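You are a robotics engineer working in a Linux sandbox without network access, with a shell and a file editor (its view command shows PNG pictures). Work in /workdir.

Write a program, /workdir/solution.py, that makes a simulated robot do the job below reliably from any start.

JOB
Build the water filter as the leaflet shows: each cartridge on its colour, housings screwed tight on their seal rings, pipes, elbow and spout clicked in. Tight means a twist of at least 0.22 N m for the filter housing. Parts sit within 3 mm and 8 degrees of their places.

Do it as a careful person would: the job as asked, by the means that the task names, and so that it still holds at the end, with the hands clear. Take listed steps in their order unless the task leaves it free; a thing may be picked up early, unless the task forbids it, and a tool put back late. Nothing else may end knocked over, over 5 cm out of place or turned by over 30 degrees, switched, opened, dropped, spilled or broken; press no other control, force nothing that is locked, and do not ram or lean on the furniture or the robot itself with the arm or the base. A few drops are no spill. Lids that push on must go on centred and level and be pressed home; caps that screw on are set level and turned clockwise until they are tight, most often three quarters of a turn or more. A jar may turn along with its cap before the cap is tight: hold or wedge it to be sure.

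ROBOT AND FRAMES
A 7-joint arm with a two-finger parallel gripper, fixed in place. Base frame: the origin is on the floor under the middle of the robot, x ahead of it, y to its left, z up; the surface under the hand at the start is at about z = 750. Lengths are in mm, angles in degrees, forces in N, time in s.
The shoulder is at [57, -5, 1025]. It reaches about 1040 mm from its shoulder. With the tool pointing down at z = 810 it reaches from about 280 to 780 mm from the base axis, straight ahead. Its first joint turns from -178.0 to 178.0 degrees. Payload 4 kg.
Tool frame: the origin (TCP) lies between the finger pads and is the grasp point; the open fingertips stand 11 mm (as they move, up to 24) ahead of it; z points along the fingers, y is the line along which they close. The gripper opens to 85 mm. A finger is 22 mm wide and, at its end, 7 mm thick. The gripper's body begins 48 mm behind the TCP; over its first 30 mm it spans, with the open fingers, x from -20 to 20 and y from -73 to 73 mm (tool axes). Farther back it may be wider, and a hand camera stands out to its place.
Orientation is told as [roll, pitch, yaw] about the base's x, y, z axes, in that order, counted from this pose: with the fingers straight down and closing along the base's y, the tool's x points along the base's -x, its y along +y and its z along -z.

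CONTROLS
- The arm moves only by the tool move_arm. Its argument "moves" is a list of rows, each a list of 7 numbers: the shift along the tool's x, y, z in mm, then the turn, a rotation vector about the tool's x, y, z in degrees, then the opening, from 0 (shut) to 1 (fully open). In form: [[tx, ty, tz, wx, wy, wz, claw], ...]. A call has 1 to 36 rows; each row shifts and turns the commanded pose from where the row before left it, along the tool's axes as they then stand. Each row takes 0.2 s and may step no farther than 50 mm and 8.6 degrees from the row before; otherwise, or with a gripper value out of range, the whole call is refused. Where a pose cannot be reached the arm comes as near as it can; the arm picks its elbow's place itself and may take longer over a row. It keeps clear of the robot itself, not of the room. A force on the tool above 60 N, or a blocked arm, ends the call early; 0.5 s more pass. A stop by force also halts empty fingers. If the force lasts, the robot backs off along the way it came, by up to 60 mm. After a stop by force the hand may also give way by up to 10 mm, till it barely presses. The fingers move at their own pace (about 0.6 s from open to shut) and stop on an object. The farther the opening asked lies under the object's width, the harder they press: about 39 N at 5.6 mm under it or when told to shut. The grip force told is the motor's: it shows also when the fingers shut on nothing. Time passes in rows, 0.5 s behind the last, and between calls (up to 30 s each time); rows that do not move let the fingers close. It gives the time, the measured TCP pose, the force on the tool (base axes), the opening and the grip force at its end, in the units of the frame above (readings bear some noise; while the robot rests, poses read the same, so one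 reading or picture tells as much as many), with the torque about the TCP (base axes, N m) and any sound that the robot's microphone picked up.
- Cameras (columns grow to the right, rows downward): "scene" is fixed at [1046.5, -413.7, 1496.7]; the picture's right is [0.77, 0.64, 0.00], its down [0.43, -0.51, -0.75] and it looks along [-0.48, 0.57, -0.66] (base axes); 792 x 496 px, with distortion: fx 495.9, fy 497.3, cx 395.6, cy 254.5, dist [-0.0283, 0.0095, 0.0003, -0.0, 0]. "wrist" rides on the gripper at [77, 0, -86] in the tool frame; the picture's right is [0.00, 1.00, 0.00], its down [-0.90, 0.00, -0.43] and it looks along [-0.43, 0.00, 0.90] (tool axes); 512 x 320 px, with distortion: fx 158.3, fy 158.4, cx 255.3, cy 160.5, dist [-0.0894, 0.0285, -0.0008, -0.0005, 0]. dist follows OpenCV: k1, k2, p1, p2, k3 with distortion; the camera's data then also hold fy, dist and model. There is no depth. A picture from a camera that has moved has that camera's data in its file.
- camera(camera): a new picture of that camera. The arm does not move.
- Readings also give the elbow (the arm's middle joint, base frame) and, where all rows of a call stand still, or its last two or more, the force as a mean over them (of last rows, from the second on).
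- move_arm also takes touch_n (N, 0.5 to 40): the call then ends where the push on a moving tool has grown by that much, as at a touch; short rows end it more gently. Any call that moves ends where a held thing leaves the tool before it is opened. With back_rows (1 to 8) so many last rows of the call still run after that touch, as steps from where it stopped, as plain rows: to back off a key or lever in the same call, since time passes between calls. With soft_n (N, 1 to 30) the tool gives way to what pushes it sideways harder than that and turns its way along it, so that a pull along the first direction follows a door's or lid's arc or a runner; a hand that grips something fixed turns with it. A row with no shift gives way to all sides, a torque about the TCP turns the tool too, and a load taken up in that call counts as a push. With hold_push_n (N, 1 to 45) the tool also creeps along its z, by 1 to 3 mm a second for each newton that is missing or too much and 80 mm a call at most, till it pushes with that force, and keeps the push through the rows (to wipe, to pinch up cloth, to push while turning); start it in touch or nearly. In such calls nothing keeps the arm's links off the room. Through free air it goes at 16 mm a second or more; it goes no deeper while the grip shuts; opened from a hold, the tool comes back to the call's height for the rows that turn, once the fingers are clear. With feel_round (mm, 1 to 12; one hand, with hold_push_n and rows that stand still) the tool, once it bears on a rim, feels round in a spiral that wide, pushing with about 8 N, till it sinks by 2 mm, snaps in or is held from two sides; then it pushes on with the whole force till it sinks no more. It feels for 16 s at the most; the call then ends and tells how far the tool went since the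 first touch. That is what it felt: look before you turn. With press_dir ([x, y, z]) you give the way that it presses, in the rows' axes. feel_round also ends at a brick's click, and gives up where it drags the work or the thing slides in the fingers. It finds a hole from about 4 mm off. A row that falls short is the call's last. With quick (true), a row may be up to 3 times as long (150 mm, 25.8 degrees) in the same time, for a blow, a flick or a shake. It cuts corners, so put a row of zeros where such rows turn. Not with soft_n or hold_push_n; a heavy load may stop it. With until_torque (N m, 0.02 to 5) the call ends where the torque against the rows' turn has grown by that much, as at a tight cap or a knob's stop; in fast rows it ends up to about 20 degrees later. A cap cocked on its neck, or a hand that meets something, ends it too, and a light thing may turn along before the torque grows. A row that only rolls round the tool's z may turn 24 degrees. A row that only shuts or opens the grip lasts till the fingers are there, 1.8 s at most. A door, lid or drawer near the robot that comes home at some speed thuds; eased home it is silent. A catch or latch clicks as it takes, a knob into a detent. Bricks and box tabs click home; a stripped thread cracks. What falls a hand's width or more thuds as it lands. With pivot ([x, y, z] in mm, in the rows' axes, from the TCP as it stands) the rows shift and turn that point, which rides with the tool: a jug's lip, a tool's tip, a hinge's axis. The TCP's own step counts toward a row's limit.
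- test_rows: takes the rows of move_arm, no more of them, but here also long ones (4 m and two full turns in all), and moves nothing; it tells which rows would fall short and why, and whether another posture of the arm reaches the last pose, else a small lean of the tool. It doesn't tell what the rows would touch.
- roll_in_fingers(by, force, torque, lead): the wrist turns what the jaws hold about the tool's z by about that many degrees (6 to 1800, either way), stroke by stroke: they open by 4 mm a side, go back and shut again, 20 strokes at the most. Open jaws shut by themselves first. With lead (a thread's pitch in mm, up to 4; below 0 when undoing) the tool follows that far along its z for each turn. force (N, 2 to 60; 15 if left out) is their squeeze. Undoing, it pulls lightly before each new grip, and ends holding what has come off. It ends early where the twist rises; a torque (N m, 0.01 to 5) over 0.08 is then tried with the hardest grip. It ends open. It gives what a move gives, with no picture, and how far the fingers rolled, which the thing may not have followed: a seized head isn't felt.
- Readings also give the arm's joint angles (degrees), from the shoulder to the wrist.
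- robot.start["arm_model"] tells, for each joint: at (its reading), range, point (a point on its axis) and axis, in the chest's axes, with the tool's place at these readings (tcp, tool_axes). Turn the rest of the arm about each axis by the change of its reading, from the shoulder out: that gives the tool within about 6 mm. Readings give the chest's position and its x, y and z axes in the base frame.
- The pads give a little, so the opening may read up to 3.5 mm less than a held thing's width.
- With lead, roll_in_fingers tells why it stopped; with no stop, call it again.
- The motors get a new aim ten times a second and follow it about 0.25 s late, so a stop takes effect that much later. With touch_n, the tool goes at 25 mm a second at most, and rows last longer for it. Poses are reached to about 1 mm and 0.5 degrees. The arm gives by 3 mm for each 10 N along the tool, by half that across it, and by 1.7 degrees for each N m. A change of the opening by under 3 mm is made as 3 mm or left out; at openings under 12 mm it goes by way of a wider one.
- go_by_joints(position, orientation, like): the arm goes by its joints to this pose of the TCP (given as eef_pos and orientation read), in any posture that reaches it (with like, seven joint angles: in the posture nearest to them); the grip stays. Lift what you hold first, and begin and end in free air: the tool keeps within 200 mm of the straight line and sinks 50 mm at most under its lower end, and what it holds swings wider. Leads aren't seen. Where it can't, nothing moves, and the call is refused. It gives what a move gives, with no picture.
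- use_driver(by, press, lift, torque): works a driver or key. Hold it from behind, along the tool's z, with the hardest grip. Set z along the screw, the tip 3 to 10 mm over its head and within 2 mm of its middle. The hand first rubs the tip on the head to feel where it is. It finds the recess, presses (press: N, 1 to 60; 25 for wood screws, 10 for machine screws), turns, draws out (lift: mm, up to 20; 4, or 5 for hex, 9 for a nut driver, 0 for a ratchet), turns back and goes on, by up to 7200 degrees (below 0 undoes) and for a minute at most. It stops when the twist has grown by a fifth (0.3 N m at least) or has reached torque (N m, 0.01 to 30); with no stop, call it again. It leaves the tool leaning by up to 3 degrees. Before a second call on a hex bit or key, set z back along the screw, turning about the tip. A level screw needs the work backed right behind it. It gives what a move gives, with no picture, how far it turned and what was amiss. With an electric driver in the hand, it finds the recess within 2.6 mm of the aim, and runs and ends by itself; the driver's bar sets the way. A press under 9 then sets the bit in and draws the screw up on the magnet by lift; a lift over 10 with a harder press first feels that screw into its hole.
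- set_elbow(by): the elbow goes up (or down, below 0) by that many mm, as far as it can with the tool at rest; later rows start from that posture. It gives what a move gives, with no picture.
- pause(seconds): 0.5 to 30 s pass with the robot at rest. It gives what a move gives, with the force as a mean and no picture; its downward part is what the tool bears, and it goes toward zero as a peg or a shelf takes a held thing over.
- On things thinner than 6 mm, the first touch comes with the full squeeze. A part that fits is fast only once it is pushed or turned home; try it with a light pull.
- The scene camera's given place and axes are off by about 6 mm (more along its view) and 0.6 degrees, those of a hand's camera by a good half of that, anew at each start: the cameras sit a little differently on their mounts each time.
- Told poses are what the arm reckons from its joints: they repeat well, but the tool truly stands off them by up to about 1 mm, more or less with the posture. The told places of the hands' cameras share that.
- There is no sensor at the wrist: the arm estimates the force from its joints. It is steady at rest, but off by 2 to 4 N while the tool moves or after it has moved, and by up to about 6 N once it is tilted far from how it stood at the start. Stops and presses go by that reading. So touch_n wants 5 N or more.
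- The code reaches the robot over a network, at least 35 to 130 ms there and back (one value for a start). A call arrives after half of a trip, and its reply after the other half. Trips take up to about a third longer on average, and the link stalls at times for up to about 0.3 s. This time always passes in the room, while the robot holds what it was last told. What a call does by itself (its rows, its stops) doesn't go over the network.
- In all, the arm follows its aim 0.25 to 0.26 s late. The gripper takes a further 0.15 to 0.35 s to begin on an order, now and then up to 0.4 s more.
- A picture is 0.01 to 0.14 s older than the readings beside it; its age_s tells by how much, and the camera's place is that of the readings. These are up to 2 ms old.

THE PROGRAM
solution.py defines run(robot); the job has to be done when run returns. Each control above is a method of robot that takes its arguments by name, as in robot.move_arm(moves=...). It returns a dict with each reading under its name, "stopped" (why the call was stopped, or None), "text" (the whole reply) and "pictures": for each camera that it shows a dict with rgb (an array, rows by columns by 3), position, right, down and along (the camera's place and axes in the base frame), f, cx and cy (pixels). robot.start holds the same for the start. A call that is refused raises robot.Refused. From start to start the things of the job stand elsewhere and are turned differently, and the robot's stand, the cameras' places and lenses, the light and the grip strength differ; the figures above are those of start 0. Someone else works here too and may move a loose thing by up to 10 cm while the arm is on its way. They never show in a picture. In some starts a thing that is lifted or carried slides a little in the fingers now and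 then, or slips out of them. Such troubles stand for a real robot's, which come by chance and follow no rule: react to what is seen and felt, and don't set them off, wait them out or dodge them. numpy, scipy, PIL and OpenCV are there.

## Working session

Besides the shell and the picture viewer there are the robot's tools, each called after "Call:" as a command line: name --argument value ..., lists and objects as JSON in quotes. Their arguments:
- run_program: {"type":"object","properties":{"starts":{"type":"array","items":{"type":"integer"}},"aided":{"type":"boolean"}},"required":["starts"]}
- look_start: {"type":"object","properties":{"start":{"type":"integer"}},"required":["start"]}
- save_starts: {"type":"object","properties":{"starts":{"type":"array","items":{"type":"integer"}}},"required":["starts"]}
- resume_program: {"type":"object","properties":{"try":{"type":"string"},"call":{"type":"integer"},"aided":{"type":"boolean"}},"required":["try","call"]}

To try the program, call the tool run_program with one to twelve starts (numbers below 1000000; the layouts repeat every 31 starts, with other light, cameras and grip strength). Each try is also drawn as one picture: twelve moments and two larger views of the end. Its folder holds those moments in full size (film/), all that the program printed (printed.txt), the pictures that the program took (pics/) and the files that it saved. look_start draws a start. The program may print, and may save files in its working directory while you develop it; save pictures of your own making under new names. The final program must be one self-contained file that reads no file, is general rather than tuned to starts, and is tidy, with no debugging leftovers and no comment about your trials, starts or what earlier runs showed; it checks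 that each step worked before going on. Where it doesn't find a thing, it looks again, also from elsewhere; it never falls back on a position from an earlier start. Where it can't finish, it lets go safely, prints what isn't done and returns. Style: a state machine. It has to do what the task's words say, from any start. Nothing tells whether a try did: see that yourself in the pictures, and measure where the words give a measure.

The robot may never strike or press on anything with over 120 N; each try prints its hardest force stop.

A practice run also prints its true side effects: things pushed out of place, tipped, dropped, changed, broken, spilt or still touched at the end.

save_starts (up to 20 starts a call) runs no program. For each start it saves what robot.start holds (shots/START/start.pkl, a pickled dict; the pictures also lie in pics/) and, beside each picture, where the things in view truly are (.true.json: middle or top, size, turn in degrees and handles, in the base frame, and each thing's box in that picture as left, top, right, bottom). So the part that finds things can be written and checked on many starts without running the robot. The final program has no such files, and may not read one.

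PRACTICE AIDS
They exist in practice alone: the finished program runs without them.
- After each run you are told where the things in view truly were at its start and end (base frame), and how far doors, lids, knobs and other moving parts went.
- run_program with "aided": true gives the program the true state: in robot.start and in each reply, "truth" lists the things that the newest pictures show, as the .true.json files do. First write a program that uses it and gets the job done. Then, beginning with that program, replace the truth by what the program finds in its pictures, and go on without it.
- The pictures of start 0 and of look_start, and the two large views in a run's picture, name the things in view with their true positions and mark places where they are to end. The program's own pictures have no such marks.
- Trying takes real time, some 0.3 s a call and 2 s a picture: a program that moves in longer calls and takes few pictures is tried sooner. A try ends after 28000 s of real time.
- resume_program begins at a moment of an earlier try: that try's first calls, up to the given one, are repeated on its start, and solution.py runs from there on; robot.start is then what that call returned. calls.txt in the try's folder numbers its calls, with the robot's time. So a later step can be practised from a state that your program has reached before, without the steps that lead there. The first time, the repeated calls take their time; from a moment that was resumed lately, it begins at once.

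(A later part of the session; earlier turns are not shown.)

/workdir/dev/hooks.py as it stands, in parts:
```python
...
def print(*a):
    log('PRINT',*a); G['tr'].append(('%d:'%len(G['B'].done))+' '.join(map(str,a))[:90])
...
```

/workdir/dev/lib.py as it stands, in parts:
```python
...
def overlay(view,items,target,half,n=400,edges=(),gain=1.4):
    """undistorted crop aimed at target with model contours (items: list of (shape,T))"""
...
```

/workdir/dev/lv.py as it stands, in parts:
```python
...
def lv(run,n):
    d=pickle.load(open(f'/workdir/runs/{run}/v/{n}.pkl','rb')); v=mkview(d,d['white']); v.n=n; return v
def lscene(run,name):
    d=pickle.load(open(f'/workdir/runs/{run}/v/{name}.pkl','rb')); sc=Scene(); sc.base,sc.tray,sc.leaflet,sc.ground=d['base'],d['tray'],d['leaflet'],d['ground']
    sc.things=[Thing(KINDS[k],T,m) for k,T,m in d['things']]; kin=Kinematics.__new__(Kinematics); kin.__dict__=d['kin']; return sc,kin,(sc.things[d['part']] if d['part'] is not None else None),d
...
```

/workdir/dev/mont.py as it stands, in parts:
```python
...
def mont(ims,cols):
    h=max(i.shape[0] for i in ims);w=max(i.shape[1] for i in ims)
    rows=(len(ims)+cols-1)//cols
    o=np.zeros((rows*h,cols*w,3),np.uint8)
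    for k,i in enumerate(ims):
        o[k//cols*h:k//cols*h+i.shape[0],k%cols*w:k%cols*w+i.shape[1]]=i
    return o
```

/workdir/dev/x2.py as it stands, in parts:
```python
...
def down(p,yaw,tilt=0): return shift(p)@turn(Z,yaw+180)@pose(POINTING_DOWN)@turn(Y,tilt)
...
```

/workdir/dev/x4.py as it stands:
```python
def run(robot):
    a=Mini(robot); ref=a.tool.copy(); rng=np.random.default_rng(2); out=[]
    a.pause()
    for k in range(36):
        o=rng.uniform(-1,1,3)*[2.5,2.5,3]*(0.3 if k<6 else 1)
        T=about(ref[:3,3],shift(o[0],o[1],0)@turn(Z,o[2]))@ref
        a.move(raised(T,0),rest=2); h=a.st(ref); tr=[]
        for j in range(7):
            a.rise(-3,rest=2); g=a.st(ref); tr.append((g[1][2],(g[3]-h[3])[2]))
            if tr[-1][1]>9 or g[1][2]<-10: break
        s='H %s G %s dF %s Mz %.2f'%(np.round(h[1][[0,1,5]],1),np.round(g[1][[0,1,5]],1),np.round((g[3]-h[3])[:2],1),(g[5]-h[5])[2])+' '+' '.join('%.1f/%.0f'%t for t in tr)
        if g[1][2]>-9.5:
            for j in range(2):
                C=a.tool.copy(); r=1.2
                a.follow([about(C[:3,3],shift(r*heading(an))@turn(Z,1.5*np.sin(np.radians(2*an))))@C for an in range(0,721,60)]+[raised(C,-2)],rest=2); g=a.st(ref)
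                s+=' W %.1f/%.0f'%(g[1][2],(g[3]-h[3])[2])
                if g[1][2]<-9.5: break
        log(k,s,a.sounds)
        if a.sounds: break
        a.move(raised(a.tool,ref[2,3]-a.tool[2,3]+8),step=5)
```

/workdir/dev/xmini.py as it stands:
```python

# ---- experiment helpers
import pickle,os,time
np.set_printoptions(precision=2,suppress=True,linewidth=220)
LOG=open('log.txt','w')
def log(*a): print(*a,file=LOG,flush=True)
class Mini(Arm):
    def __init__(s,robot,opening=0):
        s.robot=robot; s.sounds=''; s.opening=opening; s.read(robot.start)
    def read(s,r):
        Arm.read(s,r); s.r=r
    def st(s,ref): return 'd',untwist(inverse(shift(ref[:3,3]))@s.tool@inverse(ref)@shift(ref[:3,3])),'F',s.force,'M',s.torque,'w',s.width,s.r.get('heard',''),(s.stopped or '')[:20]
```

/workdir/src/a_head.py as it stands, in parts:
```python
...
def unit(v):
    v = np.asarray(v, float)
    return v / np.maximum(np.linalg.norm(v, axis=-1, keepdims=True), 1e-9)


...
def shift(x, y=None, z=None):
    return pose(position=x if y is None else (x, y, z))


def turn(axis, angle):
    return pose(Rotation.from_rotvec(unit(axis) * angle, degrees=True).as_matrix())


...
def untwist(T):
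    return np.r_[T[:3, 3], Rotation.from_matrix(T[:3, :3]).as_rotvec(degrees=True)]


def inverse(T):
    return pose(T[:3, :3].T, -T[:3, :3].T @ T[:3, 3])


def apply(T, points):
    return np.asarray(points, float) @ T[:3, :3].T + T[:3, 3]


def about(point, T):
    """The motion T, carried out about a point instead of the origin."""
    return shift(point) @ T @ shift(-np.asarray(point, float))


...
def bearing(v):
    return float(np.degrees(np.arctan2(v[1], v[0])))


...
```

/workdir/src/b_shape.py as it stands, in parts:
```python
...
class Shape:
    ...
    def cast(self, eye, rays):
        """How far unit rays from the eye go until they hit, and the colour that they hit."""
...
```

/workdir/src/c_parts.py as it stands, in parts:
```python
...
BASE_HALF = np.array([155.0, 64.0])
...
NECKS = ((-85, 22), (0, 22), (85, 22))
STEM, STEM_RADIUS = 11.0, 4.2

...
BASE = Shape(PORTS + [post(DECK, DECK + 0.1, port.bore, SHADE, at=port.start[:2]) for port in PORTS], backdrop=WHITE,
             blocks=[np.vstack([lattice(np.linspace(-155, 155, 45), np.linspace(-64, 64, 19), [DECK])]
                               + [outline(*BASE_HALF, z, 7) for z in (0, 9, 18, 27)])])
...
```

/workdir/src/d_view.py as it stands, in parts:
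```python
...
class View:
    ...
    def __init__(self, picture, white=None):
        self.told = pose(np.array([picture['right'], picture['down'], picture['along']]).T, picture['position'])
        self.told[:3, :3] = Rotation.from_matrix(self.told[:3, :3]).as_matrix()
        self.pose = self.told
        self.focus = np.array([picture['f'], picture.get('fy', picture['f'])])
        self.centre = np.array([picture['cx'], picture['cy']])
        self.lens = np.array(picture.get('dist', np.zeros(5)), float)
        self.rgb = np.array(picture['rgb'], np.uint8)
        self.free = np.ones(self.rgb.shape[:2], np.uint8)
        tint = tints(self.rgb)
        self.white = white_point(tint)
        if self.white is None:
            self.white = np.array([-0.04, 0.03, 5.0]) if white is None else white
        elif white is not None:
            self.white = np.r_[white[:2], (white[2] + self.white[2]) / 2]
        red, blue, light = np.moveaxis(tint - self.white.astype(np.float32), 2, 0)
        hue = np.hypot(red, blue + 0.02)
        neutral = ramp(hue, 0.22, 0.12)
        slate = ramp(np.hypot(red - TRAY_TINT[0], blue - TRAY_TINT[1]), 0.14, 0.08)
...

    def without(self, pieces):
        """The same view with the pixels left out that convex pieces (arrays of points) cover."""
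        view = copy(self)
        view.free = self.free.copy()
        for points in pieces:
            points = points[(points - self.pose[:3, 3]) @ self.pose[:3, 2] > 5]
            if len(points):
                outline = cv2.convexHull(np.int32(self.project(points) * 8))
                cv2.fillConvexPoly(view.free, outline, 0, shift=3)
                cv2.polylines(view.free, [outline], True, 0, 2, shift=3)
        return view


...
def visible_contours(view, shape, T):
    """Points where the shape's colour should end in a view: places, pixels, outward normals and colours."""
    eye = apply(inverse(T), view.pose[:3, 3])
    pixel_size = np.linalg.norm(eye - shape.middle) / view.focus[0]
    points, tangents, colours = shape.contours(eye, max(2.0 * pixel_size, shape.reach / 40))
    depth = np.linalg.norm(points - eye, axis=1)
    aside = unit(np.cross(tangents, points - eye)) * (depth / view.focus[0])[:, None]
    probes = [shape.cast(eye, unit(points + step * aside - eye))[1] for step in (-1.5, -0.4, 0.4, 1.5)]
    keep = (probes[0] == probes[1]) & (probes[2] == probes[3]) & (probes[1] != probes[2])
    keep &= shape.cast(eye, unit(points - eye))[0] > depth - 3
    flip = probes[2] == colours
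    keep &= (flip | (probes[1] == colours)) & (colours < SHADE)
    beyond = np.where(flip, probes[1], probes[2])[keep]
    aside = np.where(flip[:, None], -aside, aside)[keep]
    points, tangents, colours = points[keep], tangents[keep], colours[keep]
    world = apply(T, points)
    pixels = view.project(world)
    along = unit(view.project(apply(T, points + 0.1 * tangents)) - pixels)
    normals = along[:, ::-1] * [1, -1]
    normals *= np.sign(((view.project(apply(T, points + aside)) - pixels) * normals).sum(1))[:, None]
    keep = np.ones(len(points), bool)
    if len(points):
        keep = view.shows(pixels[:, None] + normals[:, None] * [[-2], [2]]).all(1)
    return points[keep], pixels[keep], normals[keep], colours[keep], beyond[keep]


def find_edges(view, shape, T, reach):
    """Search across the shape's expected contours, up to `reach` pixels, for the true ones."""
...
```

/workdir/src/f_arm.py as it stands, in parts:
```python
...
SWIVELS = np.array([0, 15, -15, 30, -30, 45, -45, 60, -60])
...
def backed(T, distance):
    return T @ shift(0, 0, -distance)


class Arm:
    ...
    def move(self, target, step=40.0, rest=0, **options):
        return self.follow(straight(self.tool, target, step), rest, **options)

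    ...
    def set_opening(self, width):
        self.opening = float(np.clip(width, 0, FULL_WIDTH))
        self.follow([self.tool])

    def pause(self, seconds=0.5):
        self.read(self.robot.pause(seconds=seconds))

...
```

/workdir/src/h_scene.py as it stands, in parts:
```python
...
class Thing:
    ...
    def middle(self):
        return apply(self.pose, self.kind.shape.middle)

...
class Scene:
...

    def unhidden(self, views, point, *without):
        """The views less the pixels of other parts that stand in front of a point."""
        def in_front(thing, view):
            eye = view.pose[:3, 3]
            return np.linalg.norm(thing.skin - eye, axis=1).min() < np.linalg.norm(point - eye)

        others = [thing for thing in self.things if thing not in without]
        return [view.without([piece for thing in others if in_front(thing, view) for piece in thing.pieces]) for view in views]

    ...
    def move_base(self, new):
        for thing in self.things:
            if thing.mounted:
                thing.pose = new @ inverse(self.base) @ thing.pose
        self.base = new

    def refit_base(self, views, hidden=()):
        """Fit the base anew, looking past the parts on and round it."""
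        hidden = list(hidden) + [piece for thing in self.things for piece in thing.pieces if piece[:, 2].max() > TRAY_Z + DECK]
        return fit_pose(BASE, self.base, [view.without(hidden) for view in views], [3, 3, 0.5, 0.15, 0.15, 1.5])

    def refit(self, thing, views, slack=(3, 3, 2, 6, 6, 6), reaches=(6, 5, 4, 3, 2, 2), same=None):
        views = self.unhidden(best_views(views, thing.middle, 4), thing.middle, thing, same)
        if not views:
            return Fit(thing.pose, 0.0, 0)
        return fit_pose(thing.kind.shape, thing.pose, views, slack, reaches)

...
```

```bash
cd /workdir
for s in 29 26; do echo == $s; awk '/SEAT 2 elbow/{c++} c>=1' runs/010_start$s/log.txt | grep -v -e view -e paus | awk '/NEXT_STEP 3/{exit} {print}' | cut -c1-130 | grep -A12 -e feel_round | grep -v touch_n.:.9 | head -40; done
```

```text
== 29
267|377    . move 3 {'hold_push_n': 7, 'feel_round': 4} p [413.6 348.0 834.4] F [-0.1 4.3 6.8] Mz 0.45 w 37.3 stopped in row 3: it
269|380    . move 3 {'touch_n': 6} p [413.6 348.0 834.4] F [-0.9 1.8 1.3] Mz 0.45 w 37.3 stopped in row 3: the force on the tool c
270|381    . move 3  p [413.7 348.1 834.3] F [-1.5 1.4 6.5] Mz 0.44 w 37.3   
271|382    . move 3  p [413.7 348.2 834.1] F [-1.9 1.1 11.8] Mz 0.42 w 37.3   
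272|383    . move 3  p [413.7 348.2 833.4] F [-2.6 1.5 14.8] Mz 0.50 w 37.3   
273|384    . move 3  p [414.1 348.5 829.4] F [-2.6 2.3 13.8] Mz 0.51 w 37.3  snap 
275|387    . move 2  p [414.1 348.4 829.5] F [-2.4 3.0 4.9] Mz 0.51 w 37.3   
277|388    . move 1  p [414.1 348.4 829.6] F [-1.9 3.3 1.3] Mz 0.51 w 37.3   
279|391    . move 1  p [414.1 348.4 829.6] F [-2.0 3.5 0.6] Mz 0.52 w 46.8   
280|392    . move 4  p [431.4 365.5 866.8] F [-0.4 3.1 -0.2] Mz 0.42 w 46.8   
280|392 CHECK 2 elbow real 435
283|394    . move 2  p [410.1 344.7 923.9] F [-1.4 2.9 -1.1] Mz 0.50 w 46.8   
284|396    . move 9  p [430.9 228.1 926.0] F [0.0 2.0 0.0] Mz 0.09 w 46.8   
== 26
376|552    . move 3 {'hold_push_n': 7, 'feel_round': 4} p [314.5 378.4 831.7] F [-3.0 -3.3 6.3] Mz 0.08 w 36.8 stopped in row 3: i
378|554    . move 1 {'touch_n': 6} p [314.6 378.4 831.8] F [-5.9 -4.0 1.9] Mz 0.11 w 36.8   
380|557    . move 1  p [314.2 378.3 832.2] F [-2.7 -3.0 0.2] Mz 0.15 w 46.8   
381|558    . move 4  p [283.5 371.0 861.8] F [-2.5 -3.0 0.6] Mz 0.11 w 46.8   
381|558 LOCATE 2 elbow real 653
382|560    . move 1  p [283.6 371.1 861.9] F [-2.5 -3.0 0.6] Mz 0.12 w 85.2   
383|561    . move 2  p [283.9 370.7 920.7] F [-2.1 -3.0 -0.3] Mz 0.13 w 85.2   
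384|566    . move 26  p [246.5 403.2 921.6] F [-0.3 -2.1 1.7] Mz -0.06 w 85.2   
387|570    . move 4  p [366.0 298.3 921.8] F [-0.4 -1.0 1.6] Mz 0.06 w 85.2   
389|571  measure elbow 0.05/125 moved [3.7 -5.4 -1.0] at [337.6 378.0 817.3] up [-0.12, 0.21, 0.97]
389|571  search elbow ['[264.3 336.7 762.4]'] 
389|571 NEXT_STEP 2 elbow real 661
389|571 LOCATE 2 elbow real 661
--
429|629    . move 3 {'hold_push_n': 7, 'feel_round': 4} p [347.4 377.1 829.5] F [-2.5 -1.3 6.0] Mz -0.49 w 36.8 stopped in row 3: 
431|631    . move 2 {'touch_n': 6} p [347.6 377.1 831.2] F [-2.7 -1.9 -4.1] Mz -0.49 w 36.8   
433|633    . move 1  p [347.6 377.1 832.3] F [-2.3 -2.0 -2.4] Mz -0.46 w 46.8   
434|634    . move 4  p [372.1 354.3 862.4] F [-2.4 0.1 -0.4] Mz -0.29 w 46.8   
434|634 LOCATE 2 elbow real 724
435|635    . move 1  p [372.1 354.4 862.4] F [-2.5 0.1 -0.4] Mz -0.30 w 85.2   
436|636    . move 2  p [371.7 354.2 915.8] F [-2.2 -1.9 0.2] Mz -0.42 w 85.2   
437|641    . move 21  p [245.5 408.9 921.6] F [-3.1 -0.2 1.3] Mz -0.08 w 85.2   
440|644    . move 5  p [366.7 303.0 921.1] F [-1.9 -0.6 1.8] Mz -0.05 w 85.2   
442|645  measure elbow 0.81/138 moved [-0.6 -0.4 0.7] at [333.1 389.6 818.6] up [-0.01, 0.02, 1.0]
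442|645 PLAN 2 elbow real 731
442|645  plan elbow final cost 0.3 w15 gc0.0 lean 1>0 r 523>519
442|645 PICK 2 elbow real 732
```

```bash
cd /workdir; ls runs/010_start29/v | grep -v '^[0-9]' | tr '\n' ' '; python3 - <<'EOF'
exec(open('/workdir/dev/lv.py').read().split("if __name__")[0])
sc,kin,part,d=lscene('010_start29','step3')
print(apply(sc.base,(*INLET,40)),bearing(sc.base[:3,0]))
open('/workdir/dev/x4.py','w').write('''
def run(robot):
    a=Mini(robot); ref=a.tool.copy(); c=np.array(%r)
    a.pause(); log(*a.st(ref))
    for k in range(1,13):
        a.move(about(c,turn(Z,-2.5*k))@ref,rest=2); log(k,*a.st(ref))
        if abs(a.torque[2]-0.5)>1.5: break
    a.set_opening(50); a.move(backed(a.tool,45),12); log(*a.st(ref))
'''%apply(sc.base,(*INLET,40)).tolist())
EOF
cat src/a_head.py src/b_shape.py src/e_hand.py src/f_arm.py dev/xmini.py dev/x4.py > solution.py
```

```text
plan24.pkl plan32.pkl plan40.pkl plan45.pkl plan53.pkl step0.pkl step1.pkl step2.pkl step3.pkl [408.85 328.02 793.67] -44.826931070687834
```

Call:
resume_program --try "010_start29" --call 278

```text
start 29: the program ran to its end; ended at 407 s after 15 calls; force stops 0; side effects: none; picture: runs/013_start29/film.png
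truly, at the start (base frame, mm): filter base middle [532.0, 264.0, 781.0], turned -45.0 degrees; seal ring middle [361.0, 226.0, 766.0], turned -45.0 degrees; sediment cartridge middle [327.0, 308.0, 805.0], turned 125.0 degrees; seal ring middle [428.0, 159.0, 766.0], turned -45.0 degrees; carbon cartridge middle [320.0, 397.0, 805.0], turned 132.0 degrees; seal ring middle [495.0, 92.0, 766.0], turned -45.0 degrees; mineral cartridge middle [208.0, 406.0, 805.0], turned 61.0 degrees; filter housing middle [687.0, 126.0, 818.0], turned -139.0 degrees; filter housing middle [584.0, 38.0, 818.0], turned 34.0 degrees; filter housing middle [675.0, -67.0, 818.0], turned 81.0 degrees; link pipe middle [407.0, 412.0, 773.0], turned 81.0 degrees; link pipe middle [392.0, 279.0, 773.0], turned 130.0 degrees; inlet elbow middle [120.0, 340.0, 758.0], turned -109.0 degrees; filter spout middle [600.0, -96.0, 766.0], turned -53.0 degrees; filter kit tray middle [490.0, 221.0, 770.0], turned -45.0 degrees
truly, at the end (base frame, mm): filter base middle [532.0, 264.0, 781.0], turned -45.0 degrees; seal ring middle [361.0, 226.0, 766.0], turned -45.0 degrees; sediment cartridge middle [327.0, 308.0, 805.0], turned 125.0 degrees; seal ring middle [428.0, 159.0, 766.0], turned -45.0 degrees; carbon cartridge middle [320.0, 398.0, 805.0], turned 132.0 degrees; seal ring middle [495.0, 92.0, 766.0], turned -45.0 degrees; mineral cartridge middle [208.0, 406.0, 805.0], turned 61.0 degrees; filter housing middle [687.0, 126.0, 818.0], turned -139.0 degrees; filter housing middle [584.0, 38.0, 818.0], turned 34.0 degrees; filter housing middle [675.0, -67.0, 818.0], turned 81.0 degrees; link pipe middle [473.0, 265.0, 812.0], turned 135.0 degrees; link pipe middle [533.0, 204.0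, 812.0], turned 135.0 degrees; inlet elbow middle [407.0, 338.0, 811.0], turned -79.0 degrees; filter spout middle [600.0, -96.0, 766.0], turned -53.0 degrees; filter kit tray middle [490.0, 222.0, 770.0], turned -45.0 degrees; filter leaflet middle [733.0, 426.0, 883.0], turned -46.0 degrees
```

```bash
cd /workdir; cat runs/013_start29/log.txt
```

```text
d [0. 0. 0. 0. 0. 0.] F [-1.85  3.4   0.86] M [-0.28 -0.26  0.51] w 37.3  
1 d [ 0.9 -0.4 -0.1 -0.   0.  -2.5] F [0.63 2.79 1.34] M [-0.19 -0.2   0.47] w 37.3  
2 d [ 1.7  -0.5   0.2   0.06 -0.08 -5.  ] F [-0.61  2.25 -0.41] M [-0.26 -0.32  0.54] w 37.3  
3 d [ 2.6  -1.1   0.2   0.06 -0.08 -7.5 ] F [-0.3   3.94  0.17] M [-0.34 -0.25  0.52] w 37.3  
4 d [  3.5   -1.3    0.    -0.    -0.13 -10.04] F [ 0.43  3.67 -0.59] M [-0.24 -0.26  0.44] w 37.3  
5 d [  4.1  -1.5   0.2   0.   -0.  -12.4] F [1.17 1.76 0.27] M [-0.12 -0.23  0.46] w 37.3  
6 d [  5.2   -2.2    0.2    0.03   0.39 -14.97] F [ 0.67  3.37 -0.06] M [-0.44 -0.35  0.57] w 37.3  
7 d [  5.6   -2.5    0.3   -0.02  -0.26 -17.39] F [ 0.6   0.84 -0.47] M [-0.25 -0.18  0.41] w 37.3  
8 d [  6.6   -2.8    0.    -0.36   0.25 -20.09] F [ 0.27 -0.01  2.09] M [-0.24 -0.3   0.49] w 37.3  
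9 d [  7.1   -3.3    0.1    0.21  -0.34 -22.5 ] F [0.36 1.66 2.43] M [-0.31 -0.06  0.53] w 37.3  
10 d [  8.1   -4.    -0.     0.04   0.26 -25.01] F [-1.1   1.74  2.59] M [-0.25 -0.25  0.52] w 37.3  
11 d [  8.6   -4.3   -0.1   -0.17  -0.21 -27.53] F [-1.38  1.66  3.67] M [-0.26 -0.27  0.6 ] w 37.3  
12 d [  9.3   -4.9    0.2    0.2    0.33 -30.13] F [-0.85  1.85  2.46] M [-0.22 -0.17  0.67] w 37.3  
d [ 34.3    0.7   36.     0.2    0.33 -30.23] F [-1.2  2.4 -0.5] M [-0.15 -0.08  0.27] w 49.7  
```

```bash
cd /workdir
python3 - <<'EOF'
import re
def sub(f,a,b,n=1):
    s=open(f).read(); assert s.count(a)>=1,(f,a); open(f,'w').write(s.replace(a,b) if n==0 else s.replace(a,b,n))
sub('src/c_parts.py','STEM, STEM_RADIUS = 11.0, 4.2','STEM, STEM_RADIUS = 11.7, 4.2')
# occlusion by the base's ports
sub('src/d_view.py',"        self.free = np.ones(self.rgb.shape[:2], np.uint8)\n","        self.free = np.ones(self.rgb.shape[:2], np.uint8)\n        self.screens = []  # (shape, pose) of solids that hide what lies behind them\n")
sub('src/d_view.py',"        view.free = self.free.copy()\n","        view.free, view.screens = self.free.copy(), list(screens)\n")
sub('src/d_view.py',"    def without(self, pieces):","    def without(self, pieces, screens=()):")
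sub('src/d_view.py',"""    flip = probes[2] == colours
""","""    for (screen, place), step in product(view.screens, (-1.5, 1.5)):
        relative = inverse(place) @ T
        keep &= screen.cast(apply(relative, eye), unit(points + step * aside - eye) @ relative[:3, :3].T)[0] > depth - 1.5
    flip = probes[2] == colours
""")
sub('src/h_scene.py','''        """The views less the pixels of other parts that stand in front of a point."""''','''        """The views less what other parts in front of a point, and the base's ports, hide."""''')
sub('src/h_scene.py','''        return [view.without([piece for thing in others if in_front(thing, view) for piece in thing.pieces]) for view in views]''',
'''        screens = [(BASE, self.base)] if self.over_base(point, 30) else []
        return [view.without([piece for thing in others if in_front(thing, view) for piece in thing.pieces], screens) for view in views]''')
sub('src/h_scene.py','''    def unhidden(self''','''    def over_base(self, point, margin=0.0):
        return (np.abs(apply(inverse(self.base), point)[:2]) < BASE_HALF + margin).all()

    def unhidden(self''')
EOF
grep -n "atseat\|CHECK\|PRESS" runs/010_start29/log.txt | head -20; grep -n "view" runs/010_start29/log.txt | tail -22 | tr '\n' ' '; grep -n "SURVEY\|search\|PRINT" runs/010_start6/log.txt | cut -c1-150 | sed -n 9,32p
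```

```text
153:125|199 CHECK 0 pipe real 212
161:131|204  atseat 0.58/174 [-0.3 -0.7 -0.9 -3.5 0.2 -0.1]
231:185|268 CHECK 1 pipe real 293
239:191|272  atseat 0.56/192 [0.4 2.5 -1.0 5.1 -0.2 -0.8]
356:280|392 CHECK 2 elbow real 435
364:286|398  atseat 0.70/157 [1.0 0.7 -0.8 1.3 -2.4 -2.8]
423:329|446 CHECK 3 seal ring real 506
431:335|451  atseat 0.84/237 [-0.4 -0.7 10.2 -0.9 11.7 3.0]
432:335|451 PRESS_RING 3 seal ring real 511
449:351|470 CHECK 3 seal ring real 544
457:357|475  atseat 0.71/254 [0.3 -1.2 3.8 9.0 -3.1 -1.6]
458:357|475 PRESS_RING 3 seal ring real 549
477:375|496 CHECK 3 seal ring real 575
485:381|500  atseat 0.73/254 [0.5 -1.0 3.3 8.6 -3.9 0.0]
486:381|500 PRESS_RING 3 seal ring real 579
503:397|520 CHECK 3 seal ring real 599
511:403|524  atseat 0.71/251 [-0.0 -1.2 4.1 9.3 -1.7 -1.3]
512:403|524 PRESS_RING 3 seal ring real 603
292:230|324   view 44 295:233|326   view 45 305:239|337   view 46 318:249|346   view 47 325:254|355   view 48 333:260|360   view 49 358:282|393   view 50 362:286|398   view 51 370:290|403   view 52 373:293|406   view 53 383:299|414   view 54 396:309|424   view 55 403:314|430   view 56 411:320|436   view 57 425:331|447   view 58 429:335|451   view 59 451:353|471   view 60 455:357|475   view 61 479:377|497   view 62 483:381|500   view 63 505:399|521   view 64 509:403|524   view 65 290:226|336  search elbow [] MISSING
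291:226|336 PRINT LOCATE: a elbow is no longer where it was
294:227|339 SURVEY 2 elbow real 387
327:258|373  search housing ['[701.9 122.3 817.0]', '[693.9 -19.6 816.8]', '[777.0 178.8 816.9]'] 
328:258|373  search sediment cartridge ['[374.6 383.7 803.3]'] 
329:258|373  search carbon cartridge ['[324.9 469.8 802.3]'] 
330:258|373  search mineral cartridge ['[233.7 358.9 803.2]'] 
331:258|373  search seal ring ['[394.9 263.8 764.9]', '[462.3 196.6 764.8]', '[529.6 129.3 764.5]'] 
332:258|373  search elbow [] MISSING
333:258|373  search spout ['[788.5 177.1 766.9]'] 
334:258|373  search elbow [] MISSING
389:312|436  search housing ['[776.6 178.7 817.0]', '[693.7 -19.6 817.3]', '[701.8 121.9 816.8]'] 
390:312|436  search sediment cartridge ['[374.4 383.6 803.5]'] 
391:312|436  search carbon cartridge ['[325.0 469.7 802.4]'] 
392:312|436  search mineral cartridge ['[234.0 358.4 803.2]'] 
393:312|436  search seal ring ['[394.9 263.2 764.9]', '[462.1 196.2 765.2]', '[529.5 129.1 765.2]'] 
394:312|436  search elbow [] MISSING
395:312|436  search spout ['[788.4 177.2 766.3]'] 
396:312|436  search elbow [] MISSING
397:312|436 PRINT SURVEY: no elbow is found
400:313|450 SURVEY 2 elbow real 511
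433:344|485  search housing ['[702.3 122.2 816.9]', '[693.9 -19.5 816.5]', '[777.0 179.0 816.9]'] 
434:344|485  search sediment cartridge ['[374.7 383.7 803.4]'] 
435:344|485  search carbon cartridge ['[324.8 469.8 802.5]'] 
```

```bash
cd /workdir; cat > dev/t4.py <<'EOF'
exec(open('/workdir/dev/lv.py').read().split("if __name__")[0])
run='010_start29'; ims=[]
def test(name,ns,kind,at,h,yaw=0):
    sc,kin,part,d=lscene(run,name); V=[lv(run,n) for n in ns]
    sc.things=[t for t in sc.things if np.linalg.norm(t.middle[:2]-apply(sc.base,(*at,0))[:2])>15 and t is not part]
    sc.move_base(sc.refit_base(V,[apply(sc.base@shift(*at,h),p) for p in kind.shape.pieces]).pose)
    T=sc.base@shift(*at,h)@turn(Z,yaw)
    f=sc.refit(Thing(kind,T),V,(1.5,1.5,2,4,4,4),(4,3,2,2)); print(kind.name,'%.2f/%d'%(f.support,f.sought),untwist(inverse(T)@f.pose))
    for v in sc.unhidden(V,T[:3,3]): ims.append(overlay(v,[(kind.shape,T)],apply(T,kind.shape.middle),42,n=380,gain=1.2,edges=[find_edges(v,kind.shape,T,3)]))
test('plan53',(60,61),RINGS,NECKS[0],DECK)
test('plan53',(58,59),RINGS,NECKS[0],DECK+10); ims=ims[:2]
test('step2',(37,38),PIPES,PIPE_SEATS[1],38.3)
test('step3',(50,51),ELBOWS,INLET,38.3)
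cv2.imwrite('/workdir/dev/z.png',mont(ims,3))
EOF
grep -n "view\|CHECK" runs/010_start29/log.txt | sed -n 36,42p | tr '\n' ' '; python3 dev/t4.py
```

```text
199:158|234   view 35 207:164|239   view 36 231:185|268 CHECK 1 pipe real 293 233:187|269   view 37 237:191|272   view 38 245:195|278   view 39 248:198|282   view 40 seal ring 0.95/134 [ 0.26  1.15  1.27 -0.79 -0.83 -2.25]
seal ring 0.94/186 [  0.45   0.17   0.2   -2.5  -11.56   2.8 ]
pipe 0.58/176 [-0.06 -0.31  0.44 -0.19 -0.27 -0.41]
elbow 0.79/139 [ 0.82  0.23  0.81  1.21 -2.23 -2.88]
```

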